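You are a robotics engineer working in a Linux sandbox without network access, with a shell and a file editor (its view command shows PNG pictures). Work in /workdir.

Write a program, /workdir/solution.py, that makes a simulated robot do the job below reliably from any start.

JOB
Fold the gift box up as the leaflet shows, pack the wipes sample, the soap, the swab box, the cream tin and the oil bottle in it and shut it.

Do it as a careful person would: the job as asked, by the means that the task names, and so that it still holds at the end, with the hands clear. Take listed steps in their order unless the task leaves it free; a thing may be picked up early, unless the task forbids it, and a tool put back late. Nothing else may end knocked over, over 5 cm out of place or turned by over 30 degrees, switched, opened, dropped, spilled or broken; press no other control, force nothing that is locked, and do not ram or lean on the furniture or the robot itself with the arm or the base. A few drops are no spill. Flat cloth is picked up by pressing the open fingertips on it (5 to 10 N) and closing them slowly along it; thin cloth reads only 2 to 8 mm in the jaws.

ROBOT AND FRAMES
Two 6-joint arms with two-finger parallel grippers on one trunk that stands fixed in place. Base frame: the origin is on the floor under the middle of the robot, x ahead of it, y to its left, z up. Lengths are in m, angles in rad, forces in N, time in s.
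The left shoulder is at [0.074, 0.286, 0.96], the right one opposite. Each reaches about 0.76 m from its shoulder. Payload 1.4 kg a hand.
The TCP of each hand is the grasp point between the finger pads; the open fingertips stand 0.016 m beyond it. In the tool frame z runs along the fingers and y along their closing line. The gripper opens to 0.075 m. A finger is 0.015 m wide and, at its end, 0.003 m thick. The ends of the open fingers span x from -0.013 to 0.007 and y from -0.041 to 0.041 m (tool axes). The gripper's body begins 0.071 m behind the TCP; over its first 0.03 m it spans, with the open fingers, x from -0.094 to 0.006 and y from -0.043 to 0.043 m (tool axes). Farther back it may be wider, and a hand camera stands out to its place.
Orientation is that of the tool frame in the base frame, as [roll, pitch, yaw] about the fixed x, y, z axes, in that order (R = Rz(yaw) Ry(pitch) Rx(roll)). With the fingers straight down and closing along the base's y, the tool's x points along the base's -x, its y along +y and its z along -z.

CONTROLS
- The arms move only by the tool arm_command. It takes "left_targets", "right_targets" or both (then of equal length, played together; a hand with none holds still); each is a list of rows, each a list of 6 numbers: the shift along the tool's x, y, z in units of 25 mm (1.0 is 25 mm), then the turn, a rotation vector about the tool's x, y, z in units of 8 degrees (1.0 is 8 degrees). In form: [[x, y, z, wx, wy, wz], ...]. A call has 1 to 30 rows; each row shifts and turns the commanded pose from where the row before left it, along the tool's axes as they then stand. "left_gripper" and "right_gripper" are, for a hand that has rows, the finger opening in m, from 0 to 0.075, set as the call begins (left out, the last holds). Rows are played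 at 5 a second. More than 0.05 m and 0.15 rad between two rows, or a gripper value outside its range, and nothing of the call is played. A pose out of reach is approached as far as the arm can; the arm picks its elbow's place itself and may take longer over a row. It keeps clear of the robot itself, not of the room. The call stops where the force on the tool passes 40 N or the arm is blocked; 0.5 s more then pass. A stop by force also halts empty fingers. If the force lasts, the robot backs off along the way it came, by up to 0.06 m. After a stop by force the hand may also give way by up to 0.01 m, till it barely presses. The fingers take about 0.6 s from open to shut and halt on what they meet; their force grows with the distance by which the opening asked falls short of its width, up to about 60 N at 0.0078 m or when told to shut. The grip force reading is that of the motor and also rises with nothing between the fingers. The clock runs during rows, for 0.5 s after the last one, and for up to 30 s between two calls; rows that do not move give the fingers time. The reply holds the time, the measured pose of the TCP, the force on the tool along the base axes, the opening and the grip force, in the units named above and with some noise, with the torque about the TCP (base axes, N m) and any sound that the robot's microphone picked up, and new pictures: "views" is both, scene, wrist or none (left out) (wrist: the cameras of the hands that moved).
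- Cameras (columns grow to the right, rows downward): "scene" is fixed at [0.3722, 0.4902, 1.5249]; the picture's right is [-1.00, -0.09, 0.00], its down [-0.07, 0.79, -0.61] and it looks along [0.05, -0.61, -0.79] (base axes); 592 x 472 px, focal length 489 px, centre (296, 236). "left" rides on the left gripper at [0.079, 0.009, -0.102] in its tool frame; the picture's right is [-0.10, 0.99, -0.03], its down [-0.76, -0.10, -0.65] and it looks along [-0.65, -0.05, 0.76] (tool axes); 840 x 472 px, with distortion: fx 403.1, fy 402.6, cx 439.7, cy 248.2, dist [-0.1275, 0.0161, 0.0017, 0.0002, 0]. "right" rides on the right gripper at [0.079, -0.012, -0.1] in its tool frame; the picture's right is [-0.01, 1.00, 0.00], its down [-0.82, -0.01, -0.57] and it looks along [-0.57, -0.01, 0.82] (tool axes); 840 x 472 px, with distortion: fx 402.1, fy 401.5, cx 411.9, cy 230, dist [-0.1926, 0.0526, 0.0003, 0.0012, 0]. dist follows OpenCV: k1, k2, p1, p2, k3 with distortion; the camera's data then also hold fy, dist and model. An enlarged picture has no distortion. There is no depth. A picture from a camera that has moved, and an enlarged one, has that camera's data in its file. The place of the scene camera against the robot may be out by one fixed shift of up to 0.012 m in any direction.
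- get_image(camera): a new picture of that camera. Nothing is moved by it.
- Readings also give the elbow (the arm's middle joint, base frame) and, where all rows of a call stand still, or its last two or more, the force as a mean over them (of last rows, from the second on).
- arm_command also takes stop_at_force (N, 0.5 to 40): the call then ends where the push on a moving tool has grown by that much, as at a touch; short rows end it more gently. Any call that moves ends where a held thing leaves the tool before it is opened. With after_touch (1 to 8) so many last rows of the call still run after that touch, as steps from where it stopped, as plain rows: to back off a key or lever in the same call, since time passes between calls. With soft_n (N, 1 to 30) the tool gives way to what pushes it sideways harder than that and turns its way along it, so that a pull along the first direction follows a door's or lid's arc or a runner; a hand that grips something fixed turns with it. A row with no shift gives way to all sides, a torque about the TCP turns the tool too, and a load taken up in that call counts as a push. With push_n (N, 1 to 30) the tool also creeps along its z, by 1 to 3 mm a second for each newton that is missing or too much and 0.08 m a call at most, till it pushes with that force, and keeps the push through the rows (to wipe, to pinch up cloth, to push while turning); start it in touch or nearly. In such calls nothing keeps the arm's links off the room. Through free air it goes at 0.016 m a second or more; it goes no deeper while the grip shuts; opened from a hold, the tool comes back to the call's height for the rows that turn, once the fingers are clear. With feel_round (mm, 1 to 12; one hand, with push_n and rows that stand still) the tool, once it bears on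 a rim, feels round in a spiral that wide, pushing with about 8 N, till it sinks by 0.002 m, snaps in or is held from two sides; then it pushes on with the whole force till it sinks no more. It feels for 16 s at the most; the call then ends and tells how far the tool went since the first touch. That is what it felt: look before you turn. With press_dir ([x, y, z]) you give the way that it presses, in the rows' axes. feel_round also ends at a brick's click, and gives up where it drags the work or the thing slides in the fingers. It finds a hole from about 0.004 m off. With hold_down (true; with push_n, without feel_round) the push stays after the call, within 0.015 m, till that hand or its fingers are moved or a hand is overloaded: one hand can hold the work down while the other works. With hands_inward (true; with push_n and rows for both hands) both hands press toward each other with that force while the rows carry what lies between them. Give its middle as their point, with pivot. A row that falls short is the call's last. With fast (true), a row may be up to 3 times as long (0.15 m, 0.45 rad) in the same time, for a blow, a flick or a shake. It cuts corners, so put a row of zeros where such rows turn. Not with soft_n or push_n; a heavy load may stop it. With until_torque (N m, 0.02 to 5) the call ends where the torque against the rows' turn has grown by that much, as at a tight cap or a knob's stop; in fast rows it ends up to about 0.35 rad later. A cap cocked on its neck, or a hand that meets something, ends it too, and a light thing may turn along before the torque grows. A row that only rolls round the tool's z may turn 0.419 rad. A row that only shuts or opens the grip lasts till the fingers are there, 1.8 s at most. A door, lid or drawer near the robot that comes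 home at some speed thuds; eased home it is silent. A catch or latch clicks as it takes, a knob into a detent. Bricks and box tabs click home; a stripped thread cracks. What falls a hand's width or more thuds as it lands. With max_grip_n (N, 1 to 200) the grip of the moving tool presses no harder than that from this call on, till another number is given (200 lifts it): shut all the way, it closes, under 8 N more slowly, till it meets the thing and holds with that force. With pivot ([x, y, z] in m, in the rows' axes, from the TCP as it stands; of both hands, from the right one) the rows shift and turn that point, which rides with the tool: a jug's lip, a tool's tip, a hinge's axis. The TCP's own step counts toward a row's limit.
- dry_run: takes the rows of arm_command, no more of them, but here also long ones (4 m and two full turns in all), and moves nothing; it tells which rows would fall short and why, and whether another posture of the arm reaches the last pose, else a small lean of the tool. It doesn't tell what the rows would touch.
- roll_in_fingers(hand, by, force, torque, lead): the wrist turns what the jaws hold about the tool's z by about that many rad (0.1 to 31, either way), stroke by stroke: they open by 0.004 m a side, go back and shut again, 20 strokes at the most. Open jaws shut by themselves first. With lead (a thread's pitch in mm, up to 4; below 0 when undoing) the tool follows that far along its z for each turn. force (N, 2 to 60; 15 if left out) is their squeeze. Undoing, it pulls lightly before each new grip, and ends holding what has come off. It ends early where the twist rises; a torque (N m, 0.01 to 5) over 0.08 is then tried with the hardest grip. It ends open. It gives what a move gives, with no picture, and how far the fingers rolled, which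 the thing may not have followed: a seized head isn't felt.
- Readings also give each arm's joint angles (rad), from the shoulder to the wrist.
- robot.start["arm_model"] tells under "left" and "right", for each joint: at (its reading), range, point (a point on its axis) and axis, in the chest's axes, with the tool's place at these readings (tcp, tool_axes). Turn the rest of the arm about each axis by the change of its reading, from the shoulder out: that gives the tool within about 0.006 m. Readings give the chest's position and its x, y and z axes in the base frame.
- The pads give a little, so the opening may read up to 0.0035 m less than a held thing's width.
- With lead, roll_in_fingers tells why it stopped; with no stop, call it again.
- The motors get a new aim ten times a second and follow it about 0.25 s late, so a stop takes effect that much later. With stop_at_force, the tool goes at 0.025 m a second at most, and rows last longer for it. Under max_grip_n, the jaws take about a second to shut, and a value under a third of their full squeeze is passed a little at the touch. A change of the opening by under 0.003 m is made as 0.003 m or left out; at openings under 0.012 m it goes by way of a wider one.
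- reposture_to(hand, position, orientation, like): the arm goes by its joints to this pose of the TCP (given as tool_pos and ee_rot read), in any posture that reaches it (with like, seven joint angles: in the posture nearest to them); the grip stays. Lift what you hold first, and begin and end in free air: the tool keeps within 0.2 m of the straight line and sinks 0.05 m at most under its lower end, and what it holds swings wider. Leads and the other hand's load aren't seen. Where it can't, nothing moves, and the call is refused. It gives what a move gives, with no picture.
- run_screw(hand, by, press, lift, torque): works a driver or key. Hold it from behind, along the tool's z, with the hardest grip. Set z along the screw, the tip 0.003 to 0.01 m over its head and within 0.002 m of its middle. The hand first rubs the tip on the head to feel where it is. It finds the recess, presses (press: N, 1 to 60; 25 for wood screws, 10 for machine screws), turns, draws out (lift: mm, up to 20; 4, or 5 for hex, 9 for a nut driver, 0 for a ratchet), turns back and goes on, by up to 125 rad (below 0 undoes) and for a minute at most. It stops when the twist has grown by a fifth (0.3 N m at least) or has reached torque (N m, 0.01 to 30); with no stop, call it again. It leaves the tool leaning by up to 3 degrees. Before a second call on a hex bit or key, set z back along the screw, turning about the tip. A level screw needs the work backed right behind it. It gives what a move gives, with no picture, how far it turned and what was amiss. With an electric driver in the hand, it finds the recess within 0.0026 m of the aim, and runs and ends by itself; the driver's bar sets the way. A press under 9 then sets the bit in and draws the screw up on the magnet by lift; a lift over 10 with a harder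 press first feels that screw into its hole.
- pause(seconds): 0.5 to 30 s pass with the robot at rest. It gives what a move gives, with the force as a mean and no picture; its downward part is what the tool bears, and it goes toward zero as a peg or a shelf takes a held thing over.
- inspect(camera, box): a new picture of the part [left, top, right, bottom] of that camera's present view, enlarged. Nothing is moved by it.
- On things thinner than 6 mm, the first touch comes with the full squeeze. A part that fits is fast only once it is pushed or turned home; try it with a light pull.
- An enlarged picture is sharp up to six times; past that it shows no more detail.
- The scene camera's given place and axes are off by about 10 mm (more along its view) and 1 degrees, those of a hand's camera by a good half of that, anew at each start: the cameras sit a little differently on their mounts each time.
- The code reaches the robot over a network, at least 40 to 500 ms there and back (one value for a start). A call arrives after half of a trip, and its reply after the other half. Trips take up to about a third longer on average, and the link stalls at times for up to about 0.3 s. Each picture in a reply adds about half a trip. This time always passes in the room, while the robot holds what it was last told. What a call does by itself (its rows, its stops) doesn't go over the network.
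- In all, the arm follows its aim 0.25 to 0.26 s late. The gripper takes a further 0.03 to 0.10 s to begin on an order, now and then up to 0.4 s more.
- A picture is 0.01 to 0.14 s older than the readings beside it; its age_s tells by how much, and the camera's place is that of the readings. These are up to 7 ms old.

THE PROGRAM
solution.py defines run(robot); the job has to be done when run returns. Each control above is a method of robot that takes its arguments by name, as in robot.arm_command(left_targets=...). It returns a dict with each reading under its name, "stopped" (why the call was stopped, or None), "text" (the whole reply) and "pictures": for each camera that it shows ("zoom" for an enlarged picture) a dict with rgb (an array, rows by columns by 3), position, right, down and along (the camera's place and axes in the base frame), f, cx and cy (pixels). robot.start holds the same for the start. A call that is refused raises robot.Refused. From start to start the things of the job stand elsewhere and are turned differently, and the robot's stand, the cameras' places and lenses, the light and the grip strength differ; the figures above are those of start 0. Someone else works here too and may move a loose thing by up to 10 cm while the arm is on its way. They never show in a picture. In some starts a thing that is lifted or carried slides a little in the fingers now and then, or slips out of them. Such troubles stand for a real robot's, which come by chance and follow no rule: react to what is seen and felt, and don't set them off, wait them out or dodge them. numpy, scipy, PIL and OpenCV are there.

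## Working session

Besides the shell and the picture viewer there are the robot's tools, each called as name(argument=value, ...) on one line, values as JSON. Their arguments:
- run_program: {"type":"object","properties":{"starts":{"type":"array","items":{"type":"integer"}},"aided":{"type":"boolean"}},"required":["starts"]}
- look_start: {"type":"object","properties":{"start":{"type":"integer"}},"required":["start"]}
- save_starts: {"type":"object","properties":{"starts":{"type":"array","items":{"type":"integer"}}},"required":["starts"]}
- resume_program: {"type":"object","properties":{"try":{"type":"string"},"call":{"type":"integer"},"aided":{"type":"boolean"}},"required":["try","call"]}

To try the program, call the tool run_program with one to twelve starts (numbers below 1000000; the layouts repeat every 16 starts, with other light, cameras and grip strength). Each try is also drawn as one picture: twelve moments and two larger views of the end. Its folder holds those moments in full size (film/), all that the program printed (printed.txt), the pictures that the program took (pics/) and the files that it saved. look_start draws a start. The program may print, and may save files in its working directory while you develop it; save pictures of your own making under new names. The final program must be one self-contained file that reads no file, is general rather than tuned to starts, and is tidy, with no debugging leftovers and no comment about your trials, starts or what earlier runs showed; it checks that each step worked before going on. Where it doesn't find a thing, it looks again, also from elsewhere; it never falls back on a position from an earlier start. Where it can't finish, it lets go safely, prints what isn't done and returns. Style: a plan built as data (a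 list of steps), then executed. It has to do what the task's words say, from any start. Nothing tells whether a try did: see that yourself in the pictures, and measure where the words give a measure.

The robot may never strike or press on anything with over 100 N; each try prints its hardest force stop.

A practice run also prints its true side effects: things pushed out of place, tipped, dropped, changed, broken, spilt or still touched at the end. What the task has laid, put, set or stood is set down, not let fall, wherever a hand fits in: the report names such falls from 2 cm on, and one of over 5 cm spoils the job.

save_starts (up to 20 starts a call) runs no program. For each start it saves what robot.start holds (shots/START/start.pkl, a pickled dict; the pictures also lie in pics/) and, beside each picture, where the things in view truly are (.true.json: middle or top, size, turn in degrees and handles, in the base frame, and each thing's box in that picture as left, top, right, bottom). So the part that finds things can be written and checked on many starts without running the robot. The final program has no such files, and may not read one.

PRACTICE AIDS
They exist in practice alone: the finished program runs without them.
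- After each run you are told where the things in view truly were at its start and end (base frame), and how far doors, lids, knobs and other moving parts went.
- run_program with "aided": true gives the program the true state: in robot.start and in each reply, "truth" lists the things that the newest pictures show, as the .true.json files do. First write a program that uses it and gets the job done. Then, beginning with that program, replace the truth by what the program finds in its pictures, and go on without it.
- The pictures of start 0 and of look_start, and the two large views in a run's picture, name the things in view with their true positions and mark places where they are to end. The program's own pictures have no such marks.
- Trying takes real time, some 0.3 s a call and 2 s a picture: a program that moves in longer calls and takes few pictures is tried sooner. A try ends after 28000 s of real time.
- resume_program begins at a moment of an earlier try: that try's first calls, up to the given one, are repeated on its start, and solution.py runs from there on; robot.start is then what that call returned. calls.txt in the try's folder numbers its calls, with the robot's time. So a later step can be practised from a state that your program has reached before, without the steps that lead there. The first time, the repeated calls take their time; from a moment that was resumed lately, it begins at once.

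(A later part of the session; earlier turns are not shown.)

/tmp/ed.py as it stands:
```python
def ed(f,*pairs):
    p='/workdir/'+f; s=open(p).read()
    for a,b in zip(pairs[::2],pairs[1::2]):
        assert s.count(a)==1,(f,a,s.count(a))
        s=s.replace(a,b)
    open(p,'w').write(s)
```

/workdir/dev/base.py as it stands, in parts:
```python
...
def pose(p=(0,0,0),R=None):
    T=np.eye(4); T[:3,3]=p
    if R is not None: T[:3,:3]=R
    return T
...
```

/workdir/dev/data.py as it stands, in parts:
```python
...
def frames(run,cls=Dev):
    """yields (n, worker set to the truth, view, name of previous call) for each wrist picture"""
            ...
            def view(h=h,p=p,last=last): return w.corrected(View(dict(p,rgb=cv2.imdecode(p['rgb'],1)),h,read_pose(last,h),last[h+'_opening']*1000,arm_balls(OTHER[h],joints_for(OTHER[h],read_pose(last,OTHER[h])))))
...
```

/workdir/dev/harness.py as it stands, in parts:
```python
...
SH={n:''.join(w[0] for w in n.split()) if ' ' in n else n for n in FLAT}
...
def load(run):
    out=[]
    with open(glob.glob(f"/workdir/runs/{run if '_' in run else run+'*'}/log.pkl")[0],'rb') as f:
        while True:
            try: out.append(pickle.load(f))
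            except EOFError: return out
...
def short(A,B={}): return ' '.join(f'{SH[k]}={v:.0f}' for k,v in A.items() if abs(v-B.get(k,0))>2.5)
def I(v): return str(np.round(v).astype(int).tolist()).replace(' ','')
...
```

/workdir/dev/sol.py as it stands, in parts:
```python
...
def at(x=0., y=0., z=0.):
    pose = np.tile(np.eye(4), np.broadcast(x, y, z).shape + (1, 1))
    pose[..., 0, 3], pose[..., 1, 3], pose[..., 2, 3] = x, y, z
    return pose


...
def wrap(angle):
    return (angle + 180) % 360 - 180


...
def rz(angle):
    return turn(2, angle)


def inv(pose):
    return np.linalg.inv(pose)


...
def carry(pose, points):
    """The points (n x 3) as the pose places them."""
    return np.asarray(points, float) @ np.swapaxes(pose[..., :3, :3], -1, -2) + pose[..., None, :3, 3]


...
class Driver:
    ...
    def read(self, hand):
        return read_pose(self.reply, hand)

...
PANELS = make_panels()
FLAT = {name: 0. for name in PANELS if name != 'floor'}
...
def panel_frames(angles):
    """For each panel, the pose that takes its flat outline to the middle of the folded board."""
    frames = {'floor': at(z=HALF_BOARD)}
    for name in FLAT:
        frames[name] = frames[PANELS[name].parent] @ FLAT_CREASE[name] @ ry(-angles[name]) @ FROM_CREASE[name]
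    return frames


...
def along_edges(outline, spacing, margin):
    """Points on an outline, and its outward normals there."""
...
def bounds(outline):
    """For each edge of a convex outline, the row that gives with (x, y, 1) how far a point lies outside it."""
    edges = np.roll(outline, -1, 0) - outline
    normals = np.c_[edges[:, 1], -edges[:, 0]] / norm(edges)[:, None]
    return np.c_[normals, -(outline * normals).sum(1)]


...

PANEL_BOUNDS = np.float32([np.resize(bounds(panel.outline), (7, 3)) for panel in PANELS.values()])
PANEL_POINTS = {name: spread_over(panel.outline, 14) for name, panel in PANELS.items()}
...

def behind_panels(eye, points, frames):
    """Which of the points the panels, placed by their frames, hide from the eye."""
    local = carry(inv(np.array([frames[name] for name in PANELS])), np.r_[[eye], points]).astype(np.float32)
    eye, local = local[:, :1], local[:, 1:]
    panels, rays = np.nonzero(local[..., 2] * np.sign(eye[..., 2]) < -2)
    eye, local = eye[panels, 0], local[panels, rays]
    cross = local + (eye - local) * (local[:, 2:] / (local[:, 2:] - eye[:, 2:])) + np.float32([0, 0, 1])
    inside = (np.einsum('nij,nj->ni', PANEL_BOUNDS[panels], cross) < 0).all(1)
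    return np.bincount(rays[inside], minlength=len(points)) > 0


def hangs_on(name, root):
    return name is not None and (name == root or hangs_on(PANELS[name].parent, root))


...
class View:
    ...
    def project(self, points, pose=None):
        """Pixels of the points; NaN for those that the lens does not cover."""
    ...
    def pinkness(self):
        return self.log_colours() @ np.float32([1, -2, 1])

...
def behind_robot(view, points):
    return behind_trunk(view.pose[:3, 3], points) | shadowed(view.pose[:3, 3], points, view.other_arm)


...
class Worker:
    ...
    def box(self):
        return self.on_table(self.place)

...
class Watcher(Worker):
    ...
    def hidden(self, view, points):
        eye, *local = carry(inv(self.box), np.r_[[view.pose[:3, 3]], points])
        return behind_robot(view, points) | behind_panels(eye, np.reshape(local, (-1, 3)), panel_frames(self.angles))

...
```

```bash
cd /workdir && cat src/f_ops.py
```

```text
# ---------------------------------------------------------------- knacks
# A knack is a list of moves in the box's frame. `spin` (0 or 180) tells which way round the hand is.

@dataclass
class Key:
    """A pose of the hand and the load that it exerts; the force acts at `point`, else between the fingertips."""
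    pose: np.ndarray
    force: tuple = (0, 0, 0)
    moment: tuple = (0, 0, 0)
    point: tuple = None

    def placed(self, frame):
        lever = np.zeros(3) if self.point is None else self.point - self.pose[:3, 3]
        return Key(frame @ self.pose, frame[:3, :3] @ self.force, frame[:3, :3] @ (self.moment + np.cross(lever, self.force)))


@dataclass
class Move:
    """Keys for one call. Afterward the opening has to lie within `holds`; the move is left out where `unless` says so."""
    hand: str
    frame: np.ndarray
    keys: list
    opening: float = None
    squeeze: float = 200
    stride: float = 20
    swing: float = 5.7
    wait: float = 0
    holds: tuple = None
    loosely: bool = False
    arrive: bool = False
    unless: callable = None
    together: 'Move' = None

    def __post_init__(self):
        self.keys, self.frame = [key.placed(self.frame) for key in self.keys], at()


def down(force):
    return 0, 0, -force


def inward(moment):
    """The moment that folds a panel, in the frame of its crease."""
    return 0, -moment, 0


def ramp(value, full):
    return float(np.clip(value / full, 0, 1))


def arrive(hand, frame, pose, opening):
    return Move(hand, frame, [Key(pose)], opening, arrive=True)


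def reach_in(hand, pose, opening, start=52):
    """Moves that bring the hand to a pose along its fingers, slowly at the end."""
    return [arrive(hand, pose, at(z=start), opening), Move(hand, pose, [Key(at(z=z)) for z in (38, 28, 20, 13, 7, 3, 0)])]


def along_crease(name, x, y):
    """Where along a panel's crease this point of the flat blank lies."""
    return carry(FROM_CREASE[name], [[x, y, 0]])[0, 1]


def breadth(name, angles=FLAT):
    """How far a panel reaches from its crease, with all that is in line with it."""
    names = [name]
    for other in FLAT:
        if PANELS[other].parent in names and angles[other] < 25:
            names.append(other)
    return max(carry(FROM_CREASE[name], PANEL_POINTS[other])[:, 0].max() for other in names)


def resistance(bend):
    """The share of its greatest moment with which a crease resists."""
    return np.interp(bend, [0, 15, 45, 90], [0, 1, .85, .6])


def nip_ear(angles, ear, hand, spin):
    """Bends a flat ear up: one fingertip stands behind its crease, the other finger rolls its edge up."""
    behind, press, top = 11, 21, 34
    span = behind + breadth(ear)
    frame = crease(ear, angles) @ at(y=along_crease(ear, np.sign(PANELS[ear].hinge[0]) * (148 if 'back' in ear else 142), 0))
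    stand = (-behind, 0, HALF_BOARD)

    def key(lean, opening, rise=0, force=0, moment=0):
        pose = at(z=rise) @ at(*stand) @ ry(lean) @ at(opening / 2 + 1) @ rz(spin)
        return Key(pose, (-.27 * force, 0, -force), inward(moment), stand)

    landing = ((13, 0), (6, 0), (2.5, 0), (0, 2), (0, 6), (0, 11), (0, 16), (0, press))
    return [
        arrive(hand, frame, key(3, span + 5, 35).pose, span + 5),
        Move(hand, frame, [key(3.6, span + 5, *step) for step in landing]),
        Move(hand, frame, [key(3.6, span - 2, 0, press)] * 6, opening=0, squeeze=16),
        Move(hand, frame, [key(-lean, span - 2, 0, press, 120 * ramp(lean, 15)) for lean in (8, 16, 24, top)], swing=1.2, holds=(45, 72)),
        Move(hand, frame, [key(-top, span - 2, *step) for step in (*landing[::-1], (45, 0))], opening=75)]


def lever_side(angles, ear, hand, spin, tilt, top=64):
    """Starts a side wall's fold, holding its raised ear by the edges."""
    side = PANELS[ear].parent
    frame = crease(side) @ at(y=along_crease(side, 0, np.sign(PANELS[ear].hinge[1]) * (35 + breadth(ear))))

    def key(angle, load=0, out=0):
        pose = at(z=5 * ramp(angle, 16)) @ ry(-angle) @ at(23.3, 0, 3.3 + abs(tilt) / 9 + out) @ rz(spin) @ rx(-tilt)
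        return Key(pose, down(.5 * load), inward(220 * load))

    rest = .4 * top
    return [
        *reach_in(hand, frame @ key(0, 0, -1.5).pose, 56),
        Move(hand, frame, [key(0)] * 5, opening=0, squeeze=22, holds=(33, 44)),
        Move(hand, frame, [key(angle, ramp(angle + 4, 20)) for angle in np.linspace(0, top, 13)], swing=3, wait=4),
        Move(hand, frame, [key(top + (rest - top) * ease, 1 - ease) for ease in np.linspace(.2, 1, 5)]),
        Move(hand, frame, [key(rest)] * 3 + [key(rest, 0, 22), key(0, 0, 22), key(0, 0, 55)], opening=54)]


def clamp_over(angles, name, hand, spin, lean, tilt, goal, moment, press, wait, depth=10, squeeze=55):
    """Straddles a half-raised panel, shuts the fingers on its faces and leans it inward."""
    frame = crease(name, angles)
    raised = atan2(frame[2, 0], frame[2, 2])
    frame, start = frame @ ry(raised), angles[name] + raised
    lean = min(lean, 90 - start)
    outer = breadth(name) * cos(lean + start) + 9
    depth = max(depth, ((outer + 3) * sin(lean) + 1.5 - frame[2, 3]) / cos(lean) + abs(tilt) / 9)
    grip = breadth(name) * (1 - sin(lean + start)) + depth
    inner = depth * cos(lean + start) / sin(lean + start) - 11
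    astride = ry(lean) @ at((outer + inner) / 2, 0, depth) @ rz(spin) @ rx(-tilt)

    def key(angle, share=1, out=0):
        load = share * resistance(angle - start)
        return Key(ry(-angle) @ at(grip + out) @ ry(90) @ rz(spin) @ rx(-tilt), down(press * load), inward(moment * load), (0, 0, 0))

    return [
        *reach_in(hand, frame @ astride, outer - inner, breadth(name) + 15),
        Move(hand, frame, [key(90 - lean)] * 4, opening=0, squeeze=squeeze, stride=4, holds=(.8, 9)),
        Move(hand, frame, [key(angle) for angle in np.linspace(90 - lean, goal, 12)], wait=wait, loosely=True),
        Move(hand, frame, [key(goal - 30 * ease, 1 - ease) for ease in (.25, .5, .75, 1)], loosely=True),
        Move(hand, frame, [key(goal - 30, 0)] * 2 + [key(goal - 30, 0, 60)], opening=25)]


def sweep_over(angles, name, hand, spin, tilt, goal, wait):
    """Creases a half-raised panel of the lid: one fingertip stands on the lid, the other lays the panel over."""
    frame, stand = crease(name), np.array([-50, 0, HALF_BOARD])

    def step(angle, loads, wait=0, lead=0):
        x, _, z = carry(ry(-angle), [[27, 0, -HALF_BOARD]])[0] - stand
        opening = np.hypot(x, z) - 1
        pose = at(*stand) @ ry(-atan2(z, x)) @ at(opening / 2 + 1, 0, abs(tilt) / 9) @ rz(spin) @ rx(-tilt)
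        return Move(hand, frame, [Key(at(z=rise) @ pose, (-lead, 0, -force)) for rise, force in loads], opening, stride=10, wait=wait)

    above = step(30, [(crease(name, angles)[2, 3] + 55, 0)])
    return [
        arrive(hand, at(), above.keys[0].pose, above.opening),
        step(30, [(7, 0), (2, 0), (0, 3), (0, 18)]),
        *(step(angle, [(0, 18)], lead=4) for angle in (55, 70, 84, 97, 110, 123, 138)),
        step(goal, [(0, 18)] * 2, wait, 2),
        step(125, [(0, 8)] * 2),
        step(80, [(0, 3), (0, 0), (above.keys[0].pose[2, 3], 0)])]


def leaning(heading, lean, spin):
    """The hand's turn when it leans toward this heading."""
    return rz(heading) @ ry(lean) @ rz(spin)


def hold_down(hand, spot, stance, press=16):
    """Presses on a spot of the box with shut fingers; the last move ends this."""
    frame = at(*spot)
    keys = [Key(at(z=rise) @ stance, down(force)) for rise, force in
            ((17, 0), (7, 0), (2, 0), (0, 3), (0, 8), (0, (8 + press) / 2), (0, press))]
    above = stance @ at(z=75)
    return [arrive(hand, frame, above, 0), Move(hand, frame, keys), Move(hand, frame, [keys[4], keys[2], Key(above)])]


def ear_grip(angles, ear, spin, angle, spare):
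    """The pose, in the frame of its crease, of a hand that holds an ear from above, `spare` farther out than need be."""
    upright = rx(-90 * np.sign(crease(ear, angles)[2, 1])) @ rz(90 + spin)
    reach, depth = (24, 7) if upright[0, 1] < 0 else (35, 4)
    return ry(-angle) @ at(reach + spare) @ upright @ at(z=spare / 2 - depth)


def twist_ear(angles, ear, hand, spin, goal=158, wait=16, press=3):
    """Takes the ear of a standing side by its faces, from above, and turns it inward."""
    frame, start = crease(ear, angles), angles[ear]

    def key(angle, load=0, rise=0):
        pose = ear_grip(angles, ear, spin, angle, 10) @ at(z=rise)
        return Key(pose, -frame[2, :3] * press * load, inward(130 * load), (0, 0, 0))

    back = max(start, .62 * goal) if goal > start else goal + 15
    return [
        *reach_in(hand, frame @ key(start).pose, 26),
        Move(hand, frame, [key(start)] * 3, opening=0, squeeze=40, holds=(.8, 6)),
        Move(hand, frame, [key(angle, ramp(angle - start, 20)) for angle in np.linspace(start, goal, 20)], swing=8.3, wait=wait, loosely=True),
        Move(hand, frame, [key(goal + (back - goal) * ease, 1 - ease) for ease in np.linspace(.125, 1, 8)], swing=8.3, loosely=True),
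        Move(hand, frame, [key(back)] * 2 + [key(back, 0, 55)], opening=22)]


def tip_box(angles, ear, hand, spin, top, wait=4):
    """Starts the fold of the front or back wall: holding an ear, it tips the box over that wall's crease."""
    hinge = crease('front wall' if 'front' in ear else 'back wall')
    grip = inv(hinge) @ crease(ear, angles) @ ear_grip(angles, ear, spin, angles[ear], 0)
    square = {**angles, PANELS[ear].parent: 85}
    held = inv(hinge) @ crease(ear, square) @ ear_grip(square, ear, spin, 85, 0)

    def key(angle, load):
        return Key(ry(angle) @ blend(grip, held, ramp(angle, 30)), down(9 * load), inward(-330 * load), (0, held[1, 3], 0))

    return [
        *reach_in(hand, hinge @ grip, 26),
        Move(hand, hinge, [Key(grip)] * 3, opening=0, holds=(.8, 6)),
        Move(hand, hinge, [key(angle, ramp(angle + 4, 20)) for angle in np.linspace(0, top, 13)], swing=4, wait=wait),
        Move(hand, hinge, [key(top * (1 - ease), max(0, 1 - 2 * ease)) for ease in np.linspace(.1, 1, 10)], swing=4),
        Move(hand, hinge, [Key(grip)] * 2 + [Key(grip @ at(z=55))], opening=22)]


SHUT_FINGERS = np.array([(side * np.interp(z, FINGER_HEIGHTS, FINGER_THICKNESS), 6 - share * finger_width(z), z)
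                         for z in range(0, 70, 2) for side in (-1, 1) for share in np.linspace(0, 1, 7)])


def push_on(angles, name, reach, stance, moment):
    """The key at which the shut fingers fold a panel by its outer face, their tips that far from its crease."""
    face = crease(name, angles) @ ry(-angles[name])
    cloud = SHUT_FINGERS @ (face[:3, :3].T @ stance[:3, :3]).T + [reach, 0, 0]
    cloud = cloud[(cloud[:, 0] > 0) & (cloud[:, 0] < breadth(name, angles))]
    touch = cloud[cloud[:, 2].argmax()]
    tip, point = carry(face, [[reach, 0, -HALF_BOARD - touch[2]], [*touch[:2], -HALF_BOARD]])
    pose = at(*tip) @ stance @ at(z=max(0, 9 - tip[2]) / stance[2, 2])
    return Key(pose, face[:3, 2] * moment / max(touch[0], .8 * reach), point=point)


def push_up(angles, name, hand, spin, veer, goal, reach, moment, wait):
    """Gets shut fingers under a wall and pushes it up, while the floor is held down."""
    heading = PANELS[name].heading + veer

    def key(angle, share):
        return push_on({**angles, name: angle}, name, reach, leaning(heading, 45, spin), moment * share * resistance(angle - angles[name]))

    keys = [key(angle, 1) for angle in np.linspace(np.clip(angles[name] - 8, 8, 60), goal, 20)]
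    entry = at(*rz(heading)[:3, 0] * 55) @ keys[0].pose
    back = [key(goal * (1 - .6 * ease), max(0, 1 - 1.3 * ease)) for ease in (.2, .4, .6, .8, 1)]
    return [
        arrive(hand, at(), at(z=60) @ entry, 0),
        Move(hand, at(), [Key(at(z=6) @ entry), *keys], wait=wait),
        Move(hand, at(), back + [Key(at(*crease(name)[:2, 0] * out, rise) @ back[-1].pose) for out, rise in ((15, 0), (50, 40))])]


def shut_lid(angles, hand, spin, tilt):
    """One finger pushes the lid over; the other gets behind the back wall and backs the box while the flap is tucked."""
    def key(wall, lid, moment=0, lean=45, backing=0, rise=0):
        face = crease('lid', {**FLAT, 'back wall': wall}) @ ry(-lid)
        tip = carry(face, [[66, 0, -HALF_BOARD - rise]])[0]
        return Key(at(*tip) @ leaning(90, lean, 0) @ at(38.5) @ rz(spin) @ rx(-tilt), face[:3, 2] * moment / 66 - [0, backing, 0], point=tip)

    start, backing = angles['back wall'], flap_moment(angles, FLAP_TUCKED) / 27
    entry = key(start - 14, angles['lid'])
    move = partial(Move, hand, at(), stride=8)
    return [
        arrive(hand, at(), at(0, 70, 50) @ entry.pose, 75),
        move([entry] + [key(start + (90 - start) * share, angles['lid'] + 6 * share, 110 * share) for share in (0, .33, .67, 1)]
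             + [key(90, lid, moment, backing=.7) for lid, moment in ((20, 300), (35, 270), (50, 240)) if lid > angles['lid'] + 10]
             + [key(90, 61, 200, 38)], wait=3),
        move([key(90, 61, 180, 38, backing)]),
        move([key(90, 71, 220, 33, backing), key(90, 81, 260, 27, backing)], stride=5),
        move([key(90, 83, 300, 26)]),
        move([key(90, 90, 400, 18), key(90, 90, 900, 15)], wait=20),
        move([key(90, 90, 200, 15), key(90, 90, 0, 12, rise=10), key(90, 90, 0, 12, rise=80)], stride=20)]


FLAP_TUCKED = 114


def flap_moment(angles, angle):
    return float(np.clip(4 * (angle - angles['flap']), 0, 200))


def tuck_flap(angles, hand, veer):
    """Steadies the front wall while the lid comes over, then bends the flap and leads it down inside that wall."""
    def key(lid, flap):
        return push_on({**FLAT, 'back wall': 90, 'lid': lid, 'flap': flap}, 'flap', 25, leaning(veer - 90, 25, 90), flap_moment(angles, flap))

    keys = [key(61, flap) for flap in np.linspace(min(angles['flap'], 90) - 20, FLAP_TUCKED, 6)]
    inside = key(80, FLAP_TUCKED)
    return [
        *hold_down(hand, (0, -49, 52), leaning(veer - 90, 50, 90), 13),
        Move(hand, at(), [Key(keys[0].pose @ at(z=30)), keys[0]]),
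        Move(hand, at(), keys[1:], stride=8),
        Move(hand, at(), [key(71, FLAP_TUCKED), inside], stride=5),
        Move(hand, at(), [Key(at(0, -14, 2) @ inside.pose), Key(at(0, -60, 70) @ inside.pose)])]


def seat_tabs(hand, spin, tilt):
    """Presses on the inner edge of the front wall's top, and harder if the tabs have not clicked home."""
    def key(rise, force=0, along=0):
        return Key(at(-7.5, along, 48 + rise) @ rx(-tilt) @ rz(spin), (-.12 * force, 0, -force))

    move = partial(Move, hand, crease('front wall'), stride=10)
    return [
        arrive(hand, crease('front wall'), key(25).pose, 0),
        move([key(10), key(4), key(0), key(0, 3), key(0, 26)], wait=6),
        *(move([key(0, 3, last), key(12, 0, last), key(12, 0, along), key(4, 0, along), key(0, 3, along), key(0, 31, along)],
               wait=4, unless=lambda job: job.driver.clicks > 1) for last, along in ((0, 20), (20, -20))),
        move([key(0, 3), key(20), key(50)], stride=16)]


def tuck_front(angles, hand, spin, last_spin, tilt):
    """Rolls the front wall up and over the ears, pinches the inner wall to it and strokes the tabs into their slots."""
    def key(inside, height, opening=10, lean=0, push=0, press=0):
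        tip = (-inside, 0, height)
        return Key(at(*tip) @ ry(lean) @ at(opening / 2) @ rz(spin) @ rx(-tilt), (-push, 0, -press), point=tip)

    move = partial(Move, hand, crease('front wall'), stride=8, loosely=True)
    raising = [key(31 - out, 70 - out / 6, 46, 46, 5 * ramp(45 - out, 40)) for out in (65, 55, 45, 35, 25, 15, 7, 0)]
    low, high = key(8, 4), key(8, 24)

    def sunk(job):
        return job.arms[hand].true_pose(job.driver.read(hand))[2, 3] < job.table + 22

    return [
        arrive(hand, crease('front wall'), key(-70, 90, 46, 46).pose, 46),
        move([key(-55, 58, 46, 46)], stride=20),
        move(raising + [key(36, 64, 46, 36, 5, 2), key(40, 55, 46, 26, 4, 5)], swing=4),
        move([key(40, 44, 46, 20, 2, 9), key(37, 35, 46, 16, 0, 12)], stride=4),
        *(move([key(36, 33, 46, 15, 0, press)], stride=4, wait=1, unless=sunk) for press in (17, 22, 27)),
        move([key(32, 28, 46, 14, 0, 11), key(27, 26, 46, 13, 0, 11)]),
        move([key(24, 22, 29, 12, 0, 11)] * 4, 26, 50),
        move([key(18, 17, 19, 7, 0, 8)] * 4, 14, 50, holds=(7, 29)),
        move([key(26, 12, 28, 4, 0, 7)] * 2 + [key(26, 4, 28, 2, 0, 6)] * 3, 28),
        move([key(16, 4, 18, 1, 0, 2)] * 2 + [low] * 4, 0, wait=1.5, holds=(6, 12)),
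        move([low] * 2 + [high] * 2, 13),
        move([high] * 5, 0, 20),
        move([key(8, 24, press=12), key(8, 14, press=25)], wait=2),
        move([key(8, 14, press=12), key(8, 14)], stride=20),
        move([key(8, 14)] * 2 + [key(8, 62)], 18, stride=20),
        *seat_tabs(hand, last_spin, tilt * cos(spin))]


def slide_box(angles, wall, hand, spin, tilt, way):
    """Takes a standing wall from above and slides the box through the poses of the way."""
    grip = crease(wall) @ at(-3.4 * (wall == 'front wall'), 0, 26) @ rz(spin) @ rx(-tilt)
    astride = at(*crease(wall)[:2, 0] * 38 * cos(angles[wall])) @ grip
    return [
        *reach_in(hand, astride, 30),
        Move(hand, grip, [Key(at())] * 3, opening=0, squeeze=25, stride=5, holds=(.8, 14)),
        Move(hand, at(), [Key(pose @ grip) for pose in [*way, way[-1]]], stride=16, swing=4),
        Move(hand, way[-1] @ astride, [Key(at())] * 2 + [Key(at(z=55))], opening=30)]


def drag_blank(hand, y, spin, way):
    """Presses the open fingertips on the flat blank and drags it through the poses of the way."""
    stand = at(0, y, 2 * HALF_BOARD) @ rz(spin)
    pull = 3 * way[-1][:3, 3] / max(norm(way[-1][:3, 3]), 1) + down(6)
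    return [
        *reach_in(hand, stand, 75),
        Move(hand, at(), [Key(stand, down(3)), Key(stand, down(6))] + [Key(pose @ stand, pull) for pose in [*way, way[-1]]], stride=12),
        Move(hand, way[-1] @ stand, [Key(at(), down(3)), Key(at()), Key(at(z=55))])]


def grasp_of(gift, spin, tilt, step):
    """The hand's pose at a gift; one open fingertip stands `step` higher than the other."""
    lean = np.degrees(np.arcsin(step / (gift.size[1] + 22)))
    return at(z=5 + abs(tilt) / 9 + abs(step) / 4) @ rz(90 + spin) @ ry(lean) @ rx(-tilt)


def take(gift, hand, spin, tilt, step):
    grasp, width = grasp_of(gift, spin, tilt, step), gift.size[1]
    return [
        *reach_in(hand, grasp, width + 22),
        Move(hand, at(), [Key(grasp)] * 5, opening=0, squeeze=8, holds=(width - 8, width + 5)),
        Move(hand, at(), [Key(at(z=65) @ grasp)], holds=(width - 8, width + 5))]


def put(gift, hand, spin, tilt, step=0, frame=at()):
    grasp, width = grasp_of(gift, spin, tilt, step), gift.size[1]
    return [
        Move(hand, frame, [Key(at(z=65) @ grasp)], holds=(width - 8, width + 5), arrive=True),
        Move(hand, frame, [Key(at(z=z) @ grasp) for z in (30, 18, 9, 4, 1)] + [Key(grasp, down(1.5))], holds=(width - 8, width + 5)),
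        Move(hand, frame, [Key(grasp)] * 3 + [Key(at(z=70) @ grasp)], opening=width + 6)]
```

```bash
cd /workdir && ls -la runs/*/looks.pkl runs/*/hovers.pkl | awk '{print $5/1e6, $9}' | tr '\n' ';'; df -h . | tail -1; nproc; free -m | head -2
cat > dev/looks.py <<'E'
import sys; sys.path.insert(0,'/workdir/dev')
from harness import *
def recs(run,kind='looks'):
    with open(glob.glob(f'/workdir/runs/{run}/{kind}.pkl')[0],'rb') as f:
        while True:
            try: yield pickle.load(f)
            except EOFError: return
def draw(view,box,angles,col,img=None):
    img=view.rgb[...,::-1].copy() if img is None else img
    F=panel_frames(angles)
    for n,p in PANELS.items():
        pts=along_edges(p.outline,6,.1)[0]; u=view.project(carry(box@F[n],pts))
        for a in u[~np.isnan(u[:,0])]: cv2.circle(img,tuple(np.int32(np.clip(a,-9999,9999))),1,col,-1)
    return img
def onT(r,p): return at(p[0],p[1],r['table'])@rz(p[2])
E
python - <<'E'
import sys; sys.path.insert(0,'/workdir/dev')
from looks import *
for r in recs('074_start15'):
    p,A=r['true']; pr={**r['angles'],**r['expected']}
    print(r['n'],len(r['views']),I(np.r_[p[:2]-r['place'][:2],wrap(p[2]-r['place'][2])]),short({k:A[k]-pr[k] for k in A}),'| exp',list(map(SH.get,r['expected'])),r['stale'] and len(r['stale']),r['tilt'])
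E
```

```text
15.1999 runs/069_start0/hovers.pkl;31.4714 runs/069_start0/looks.pkl;22.9718 runs/069_start11/hovers.pkl;55.1517 runs/069_start11/looks.pkl;10.6117 runs/069_start8/hovers.pkl;22.4097 runs/069_start8/looks.pkl;0.97002 runs/070_start0/hovers.pkl;2.04025 runs/070_start0/looks.pkl;21.4166 runs/071_start1/hovers.pkl;54.939 runs/071_start1/looks.pkl;24.8672 runs/071_start10/hovers.pkl;61.1064 runs/071_start10/looks.pkl;14.489 runs/071_start13/hovers.pkl;30.0247 runs/071_start13/looks.pkl;19.4221 runs/071_start14/hovers.pkl;49.1581 runs/071_start14/looks.pkl;20.6413 runs/071_start2/hovers.pkl;51.5611 runs/071_start2/looks.pkl;18.8712 runs/071_start4/hovers.pkl;47.7758 runs/071_start4/looks.pkl;17.728 runs/071_start7/hovers.pkl;35.1416 runs/071_start7/looks.pkl;15.1527 runs/071_start9/hovers.pkl;33.2754 runs/071_start9/looks.pkl;17.4814 runs/074_start0/hovers.pkl;36.7979 runs/074_start0/looks.pkl;16.068 runs/074_start12/hovers.pkl;34.2985 runs/074_start12/looks.pkl;9.84056 runs/074_start13/looks.pkl;23.418 runs/074_start15/hovers.pkl;54.8865 runs/074_start15/looks.pkl;20.4632 runs/074_start3/hovers.pkl;45.3392 runs/074_start3/looks.pkl;6.73029 runs/074_start5/hovers.pkl;18.7964 runs/074_start5/looks.pkl;15.8366 runs/074_start6/hovers.pkl;34.6773 runs/074_start6/looks.pkl;18.1586 runs/074_start8/hovers.pkl;43.8847 runs/074_start8/looks.pkl;/dev/vda        252G  9.4G   72G  12% /
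2
               total        used        free      shared  buff/cache   available
Mem:            3984         367        3395          13         464        3617
66 2 [0,0,0]  | exp [] 6 0
81 2 [0,0,0]  | exp [] 5 0
94 2 [29,-23,1]  | exp [] 5 0
106 2 [15,6,3]  | exp [] 5 0
121 2 [0,1,1] rfe=4 rbe=-10 | exp ['rfe', 'rbe'] 5 0
137 2 [3,-1,-1] rs=-4 | exp ['rs'] 5 0
151 2 [7,11,1]  | exp [] 6 0
167 2 [5,3,-1] rs=4 | exp ['rs'] 6 0
181 2 [-4,5,1]  | exp [] 5 0
194 2 [-1,-3,1] lfe=-10 lbe=4 | exp ['lfe', 'lbe'] 5 0
207 2 [4,0,1]  | exp [] 6 0
223 2 [-1,0,-1] ls=-4 | exp ['ls'] 5 0
239 2 [4,-2,0] ls=3 | exp ['ls'] 5 0
255 2 [3,-6,0] lbe=-3 | exp ['ls'] 5 0
271 2 [0,5,0] rfe=-4 | exp ['rs'] 5 0
284 2 [5,1,0]  | exp [] 6 0
300 2 [-7,-2,2]  | exp ['rbe'] 6 0
316 2 [3,-5,-2]  | exp ['rfe'] 5 0
339 2 [-2,1,0]  | exp [] 6 0
354 2 [0,-2,1]  | exp ['lbe'] 5 0
368 2 [-2,-3,0]  | exp [] 5 0
385 2 [3,5,3]  | exp ['lfe'] 5 0
401 2 [1,0,0]  | exp ['fw'] 6 0
416 2 [0,0,0]  | exp ['fw'] 5 0
432 2 [2,4,0] fw=-3 | exp ['fw', 'wt'] 5 0
445 2 [18,16,1] fw=-3 wt=-3 | exp [] 5 0
459 2 [-3,3,0]  | exp [] 5 0
484 2 [10,35,0] fw=-37 wt=-34 iw=-87 ls=-10 lfe=4 rs=-10 rfe=4 | exp ['fw', 'wt', 'iw', 'ls', 'rs', 'lfe', 'rfe'] 5 0
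498 2 [1,5,0]  | exp [] 5 0
523 2 [3,38,0] fw=-36 wt=-34 iw=-81 ls=-10 lfe=4 rs=-10 rfe=4 | exp ['fw', 'wt', 'iw', 'ls', 'rs', 'lfe', 'rfe'] 6 0
537 2 [0,4,0]  | exp [] 5 0
570 2 [0,0,0]  | exp ['fw', 'wt', 'iw', 'ls', 'rs', 'lfe', 'rfe'] 6 0
585 2 [6,14,8]  | exp ['bw'] 5 0
601 2 [1,-4,0]  | exp ['flap'] 5 0
614 2 [5,-3,1]  | exp [] 6 0
629 2 [2,-7,-2]  | exp ['lw'] 5 0
651 2 [0,0,0]  | exp ['lw'] 5 0
665 2 [9,-3,1]  | exp [] 5 0
681 2 [-11,-10,2]  | exp ['rw'] 7 0
695 2 [0,-2,-1]  | exp [] 5 0
717 2 [0,0,0]  | exp ['rw'] 5 0
730 2 [-2,3,0]  | exp [] 5 0
745 2 [0,0,0]  | exp ['bw'] 5 0
758 2 [-3,0,0]  | exp [] 5 0
773 2 [0,0,0]  | exp [] 6 0
789 2 [-2,-8,-3]  | exp [] 5 0
804 2 [-1,0,0]  | exp [] 5 0
819 2 [0,0,0]  | exp [] 5 0
840 2 [-2,-4,0]  | exp [] 5 0
853 2 [-4,0,0]  | exp [] 5 0
876 2 [-3,-10,1] lid=3 lbe=-5 rbe=-3 | exp ['bw', 'lid', 'flap'] 5 0
```

```bash
cd /workdir && python - <<'E'
import sys; sys.path.insert(0,'/workdir/dev')
from looks import *
ims=[]
for r in recs('074_start15'):
    if r['n'] in (121,432,570,876):
        p,A=r['true']
        ims.append(np.hstack([v.rgb[...,::-1] for v in r['views']]))
cv2.imwrite('/tmp/a.png',np.vstack(ims))
E
```

```text
(no output)
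```

View /tmp/a.png

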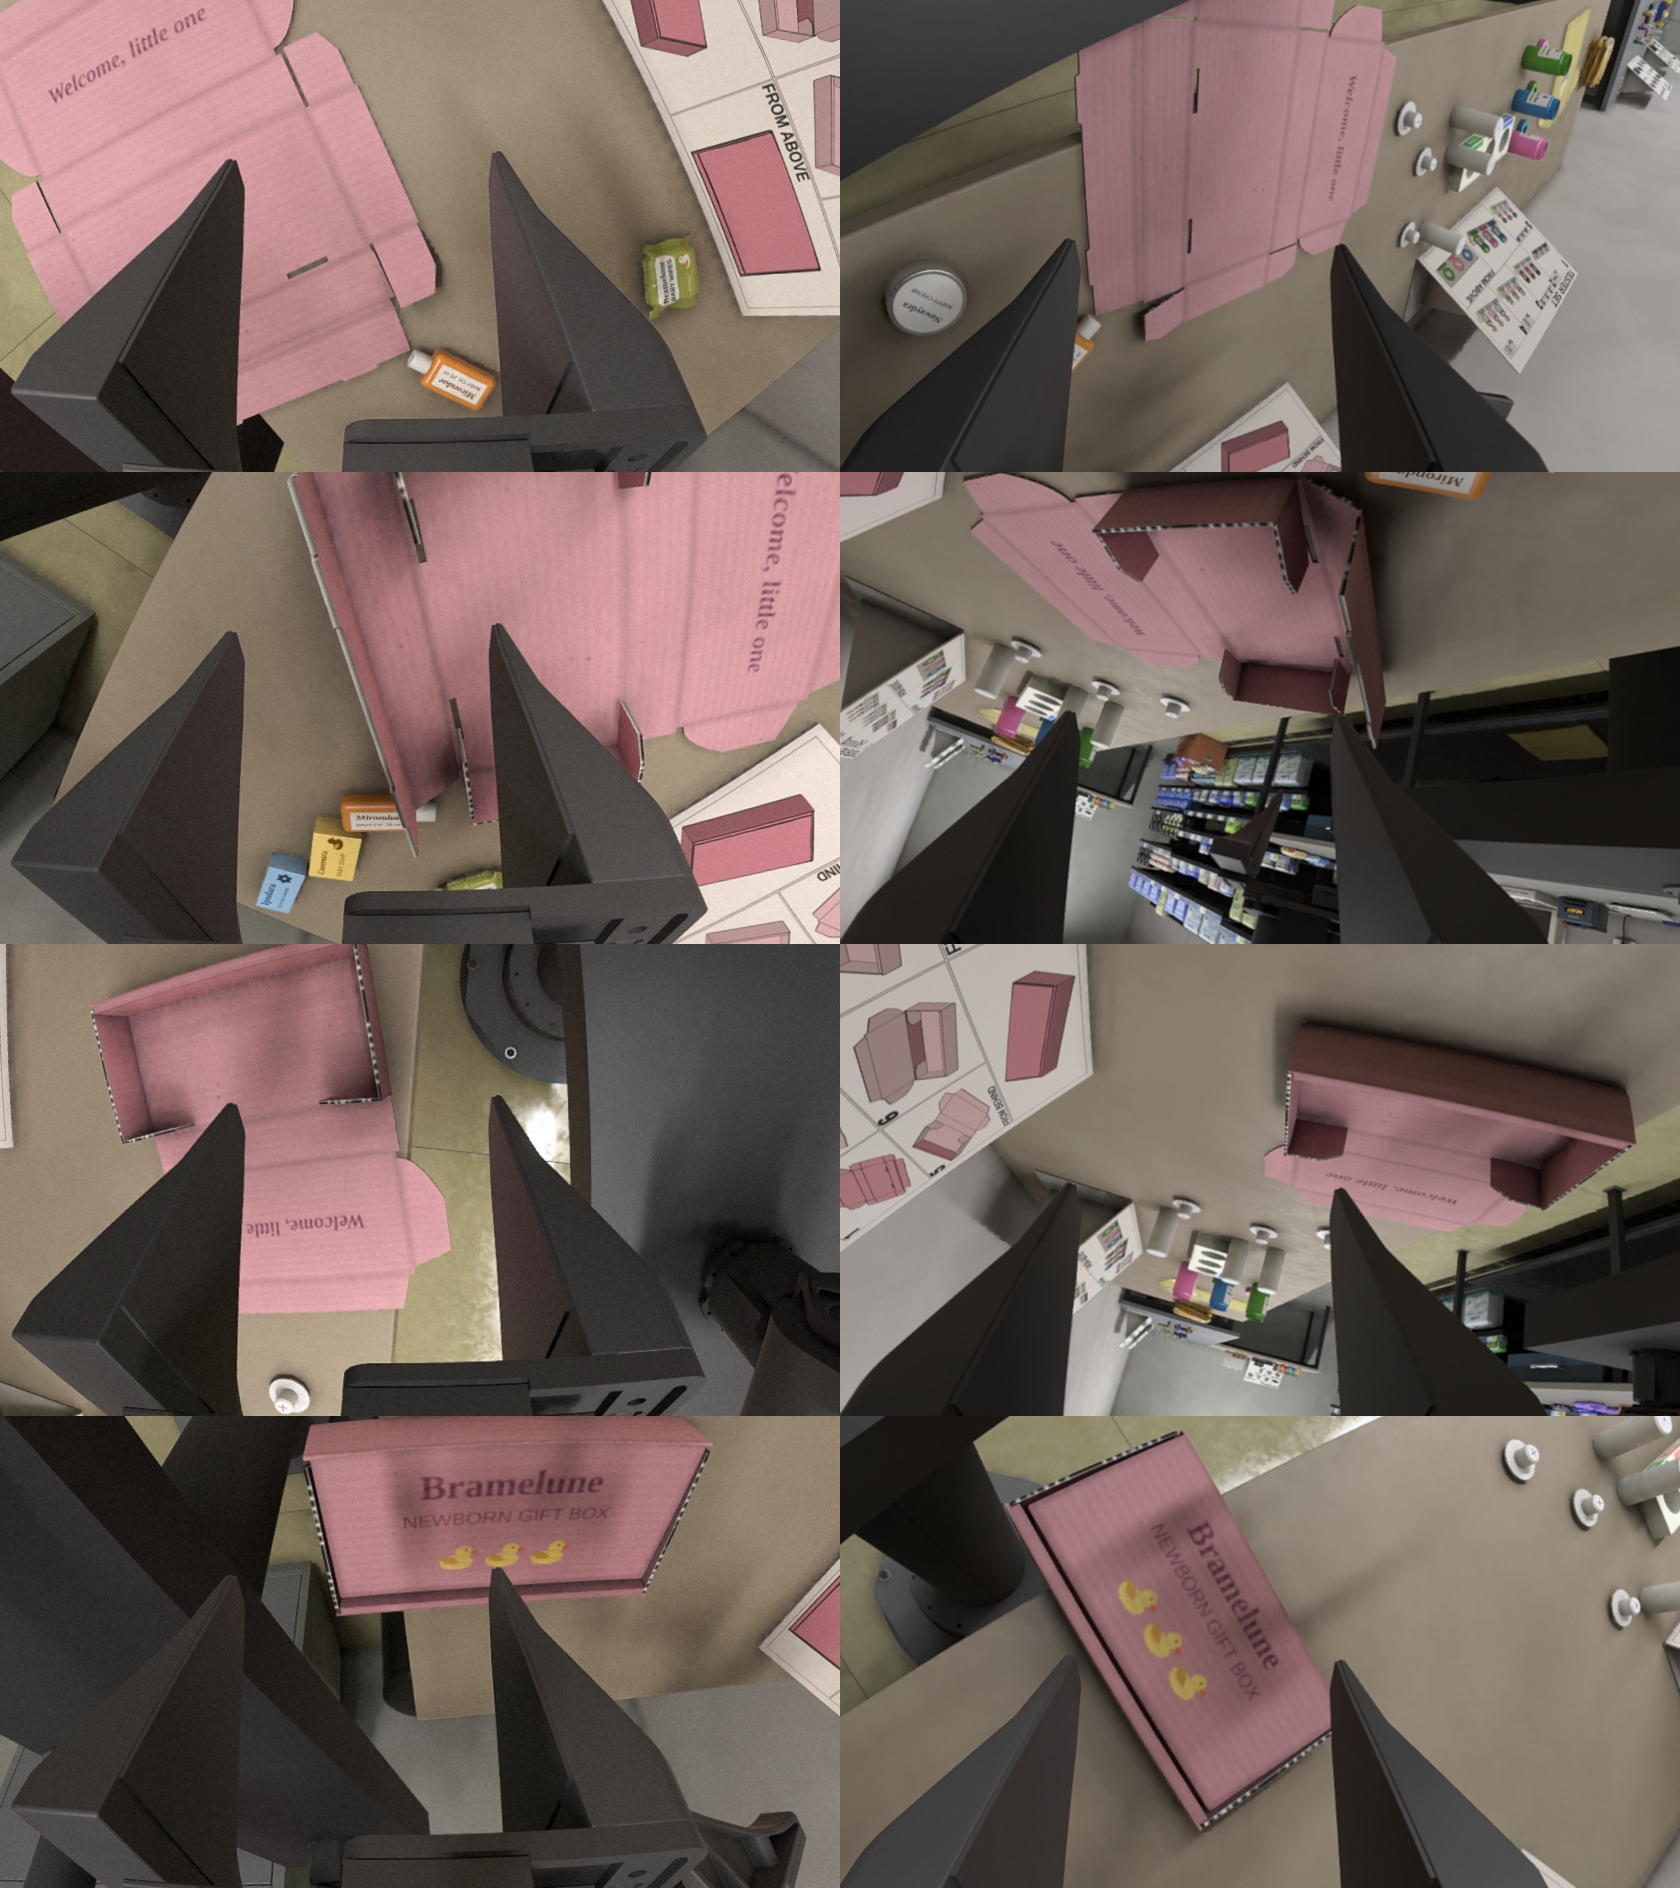

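```bash
cd /workdir && python - <<'E'
import sys; sys.path.insert(0,'/workdir/dev')
from looks import *
ims=[]
import random
for run,k,j in (('071_start2',24,1),('071_start4',36,0),('071_start14',30,1),('074_start3',22,1)):
    r=list(recs(run))[k]; v=r['views'][j]; p,A=r['true']
    pk=v.pinkness()
    g=cv2.applyColorMap(np.uint8(np.clip((pk+.2)/.8,0,1)*255),cv2.COLORMAP_JET)
    ims.append(np.hstack([draw(v,onT(r,p),A,(0,255,0)),g]))
cv2.imwrite('/tmp/a.png',np.vstack(ims))
E
```

```text
(no output)
```

View /tmp/a.png

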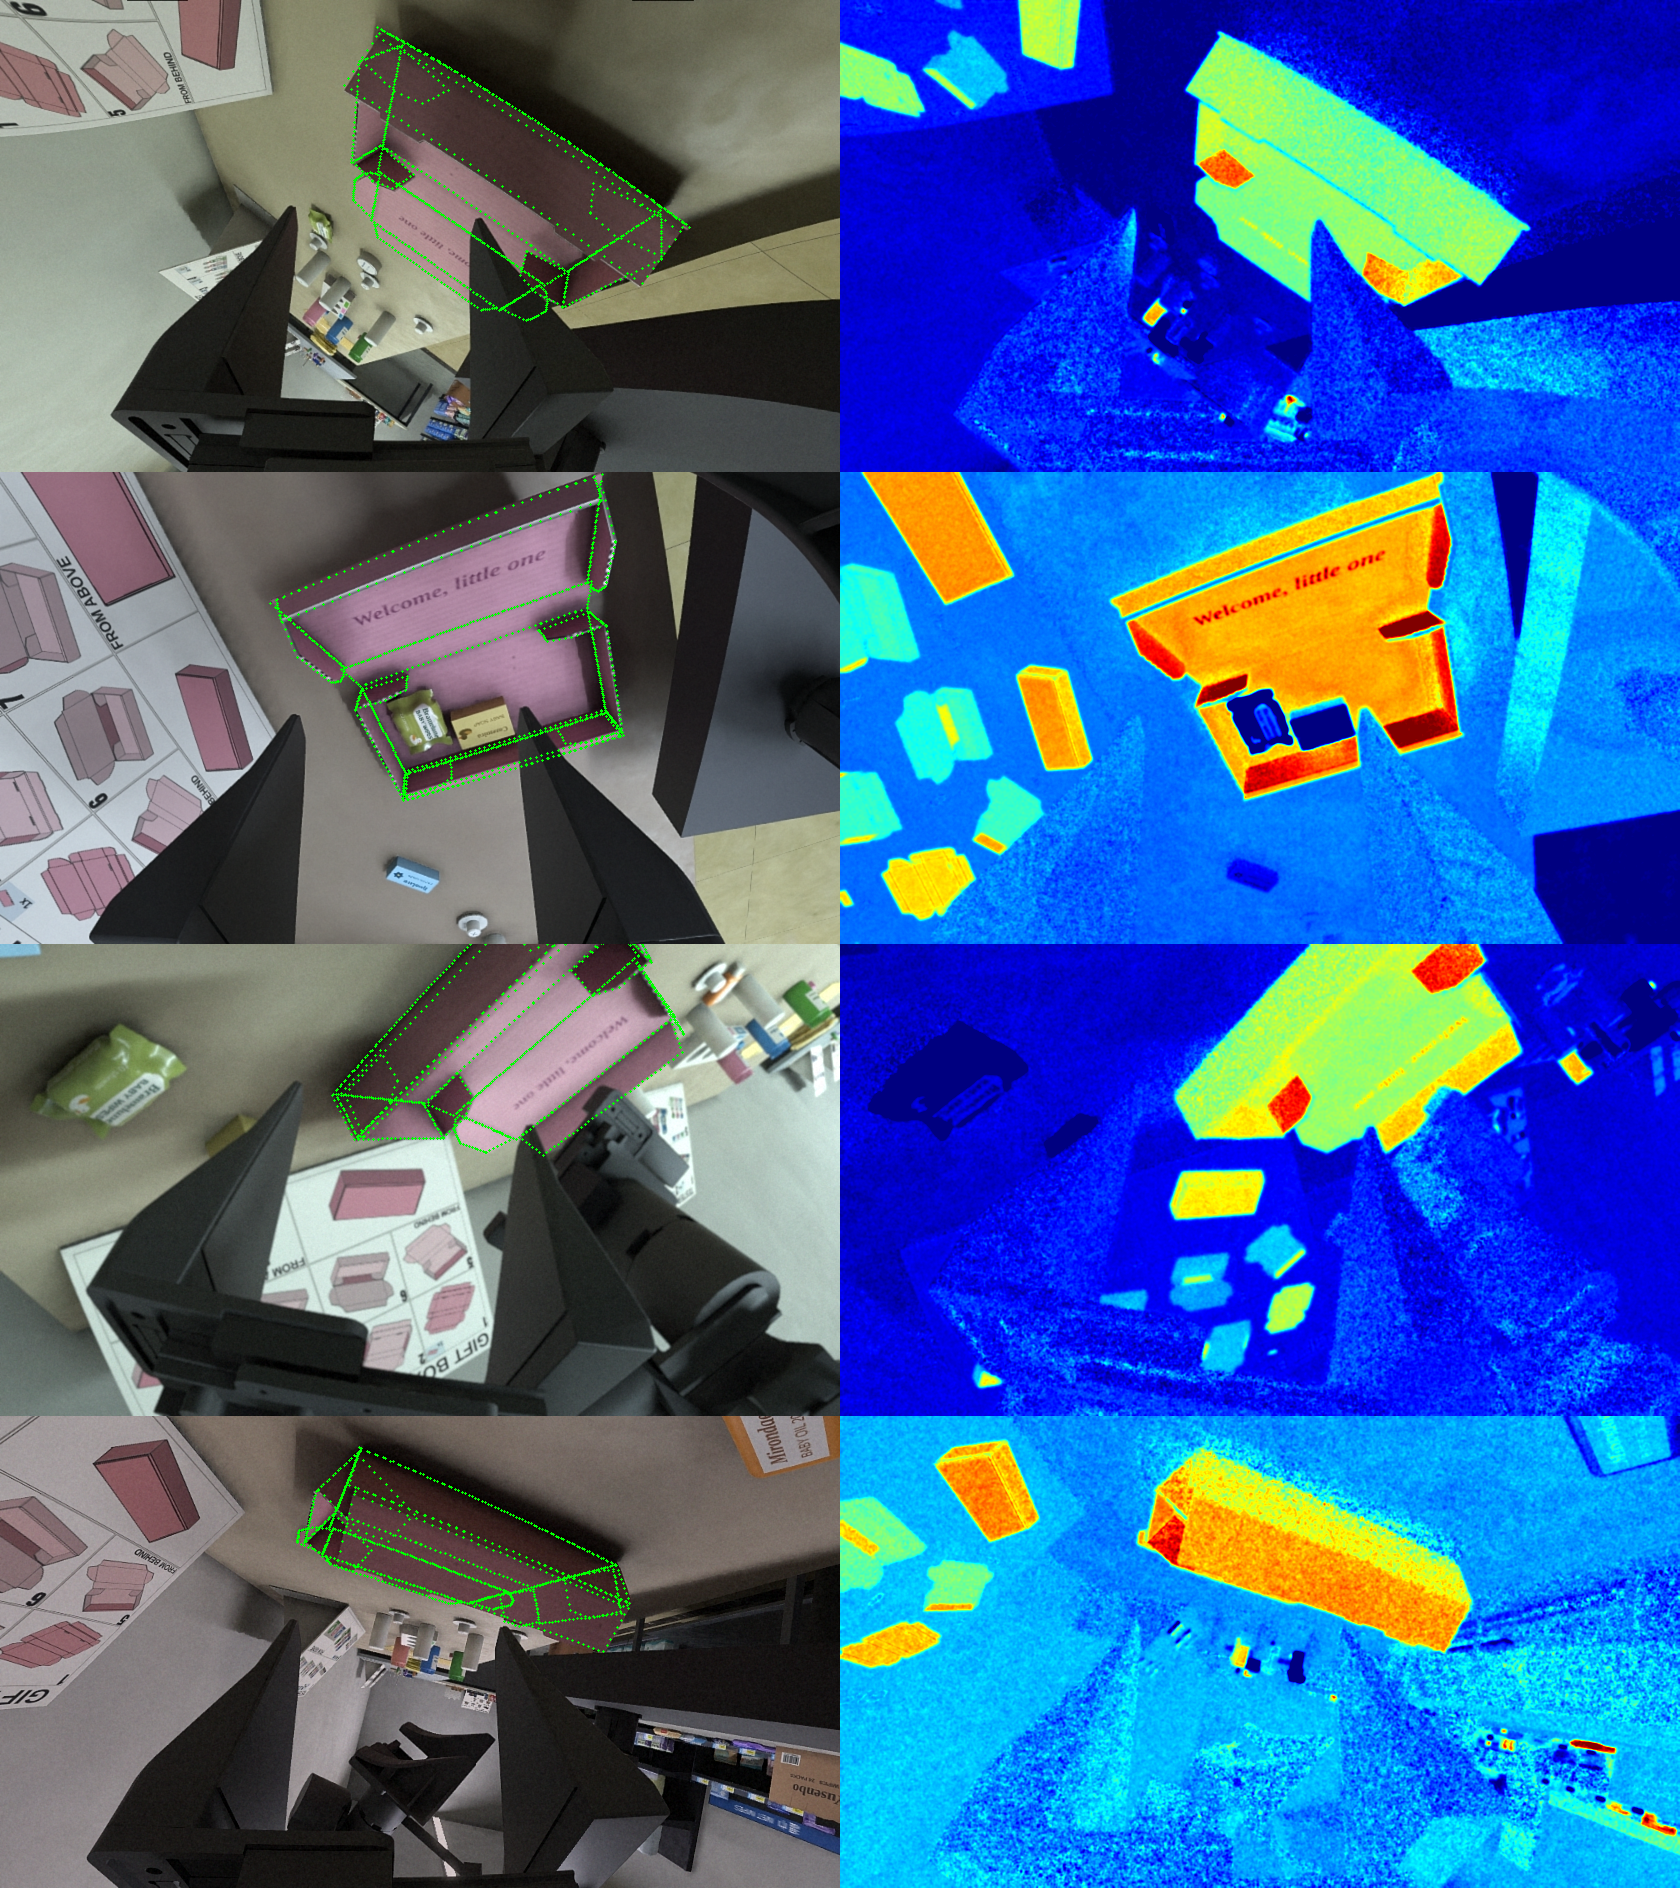

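```bash
cd /workdir && cat > /tmp/e.py <<'E'
import sys; sys.path.insert(0,'/workdir/dev')
from ed import ed
s=open('/workdir/src/c_box.py').read()
a=s.index("def behind_panels"); b=s.index("def hangs_on")
s=s[:a]+'''def placed_panels(box, angles):
    """The frames of all panels, stacked along the third last axis."""
    return np.stack([box @ frame for frame in panel_frames(angles).values()], -3)


def behind_panels(eye, points, frames):
    """Which of the points the panels, placed by their frames, hide from the eye."""
    corners, normals = carry(frames, PANEL_CORNERS) - eye, frames[:, None, :3, 2]
    heights = (normals * corners[:, :1]).sum(-1, keepdims=True)
    sides = np.cross(np.roll(corners, -1, 1), corners)
    planes = np.float32(np.concatenate([sides, -normals], 1) * np.sign(heights))
    outside = (planes.reshape(-1, 3) @ np.float32(points - eye).T).reshape(*planes.shape[:2], len(points))
    outside[:, -1] += np.abs(heights[:, 0]) + 2
    return outside.max(1).min(0) <= 0


'''+s[b:]
s=s.replace("PANEL_BOUNDS = np.float32([np.resize(bounds(panel.outline), (7, 3)) for panel in PANELS.values()])",
"PANEL_CORNERS = np.array([[(*panel.outline[min(i, len(panel.outline) - 1)], 0) for i in range(7)] for panel in PANELS.values()])")
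open('/workdir/src/c_box.py','w').write(s)
ed('src/gg_watch.py','''        eye, *local = carry(inv(self.box), np.r_[[view.pose[:3, 3]], points])
        return behind_robot(view, points) | behind_panels(eye, np.reshape(local, (-1, 3)), panel_frames(self.angles))''',
'''        return behind_robot(view, points) | behind_panels(view.pose[:3, 3], points, placed_panels(self.box, self.angles))''')
E
cat dev/ed.py; cp dev/sol.py /tmp/sol_old.py; python /tmp/e.py; dev/build; python - <<'E'
import sys; sys.path.insert(0,'/workdir/dev'); sys.path.insert(0,'/tmp')
from harness import *
import sol_old
A={k:np.random.uniform(0,90) for k in FLAT}; pts=np.random.normal(0,100,(2000,3)); eye=np.array([100,50,300.])
a=behind_panels(eye,pts,placed_panels(at(),A)); b=sol_old.behind_panels(eye,pts,panel_frames(A)); print(a.mean(),b.mean(),(a!=b).sum())
F=placed_panels(at(),A); F2=panel_frames(A)
for n in (300,2000):
  t=time.time(); [behind_panels(eye,pts[:n],F) for _ in range(1000)]; print(time.time()-t)
  t=time.time(); [sol_old.behind_panels(eye,pts[:n],F2) for _ in range(1000)]; print(time.time()-t)
print(os.environ.get('OMP_NUM_THREADS'),os.environ.get('OPENBLAS_NUM_THREADS'))
E
```

```text
def ed(f,*pairs):
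    p='/workdir/'+f; s=open(p).read()
    for a,b in zip(pairs[::2],pairs[1::2]):
        assert s.count(a)==1,(f,a,s.count(a))
        s=s.replace(a,b)
    open(p,'w').write(s)
0.472 0.472 0
0.07389450073242188
0.24318861961364746
0.2749478816986084
1.2842233180999756
None None
```

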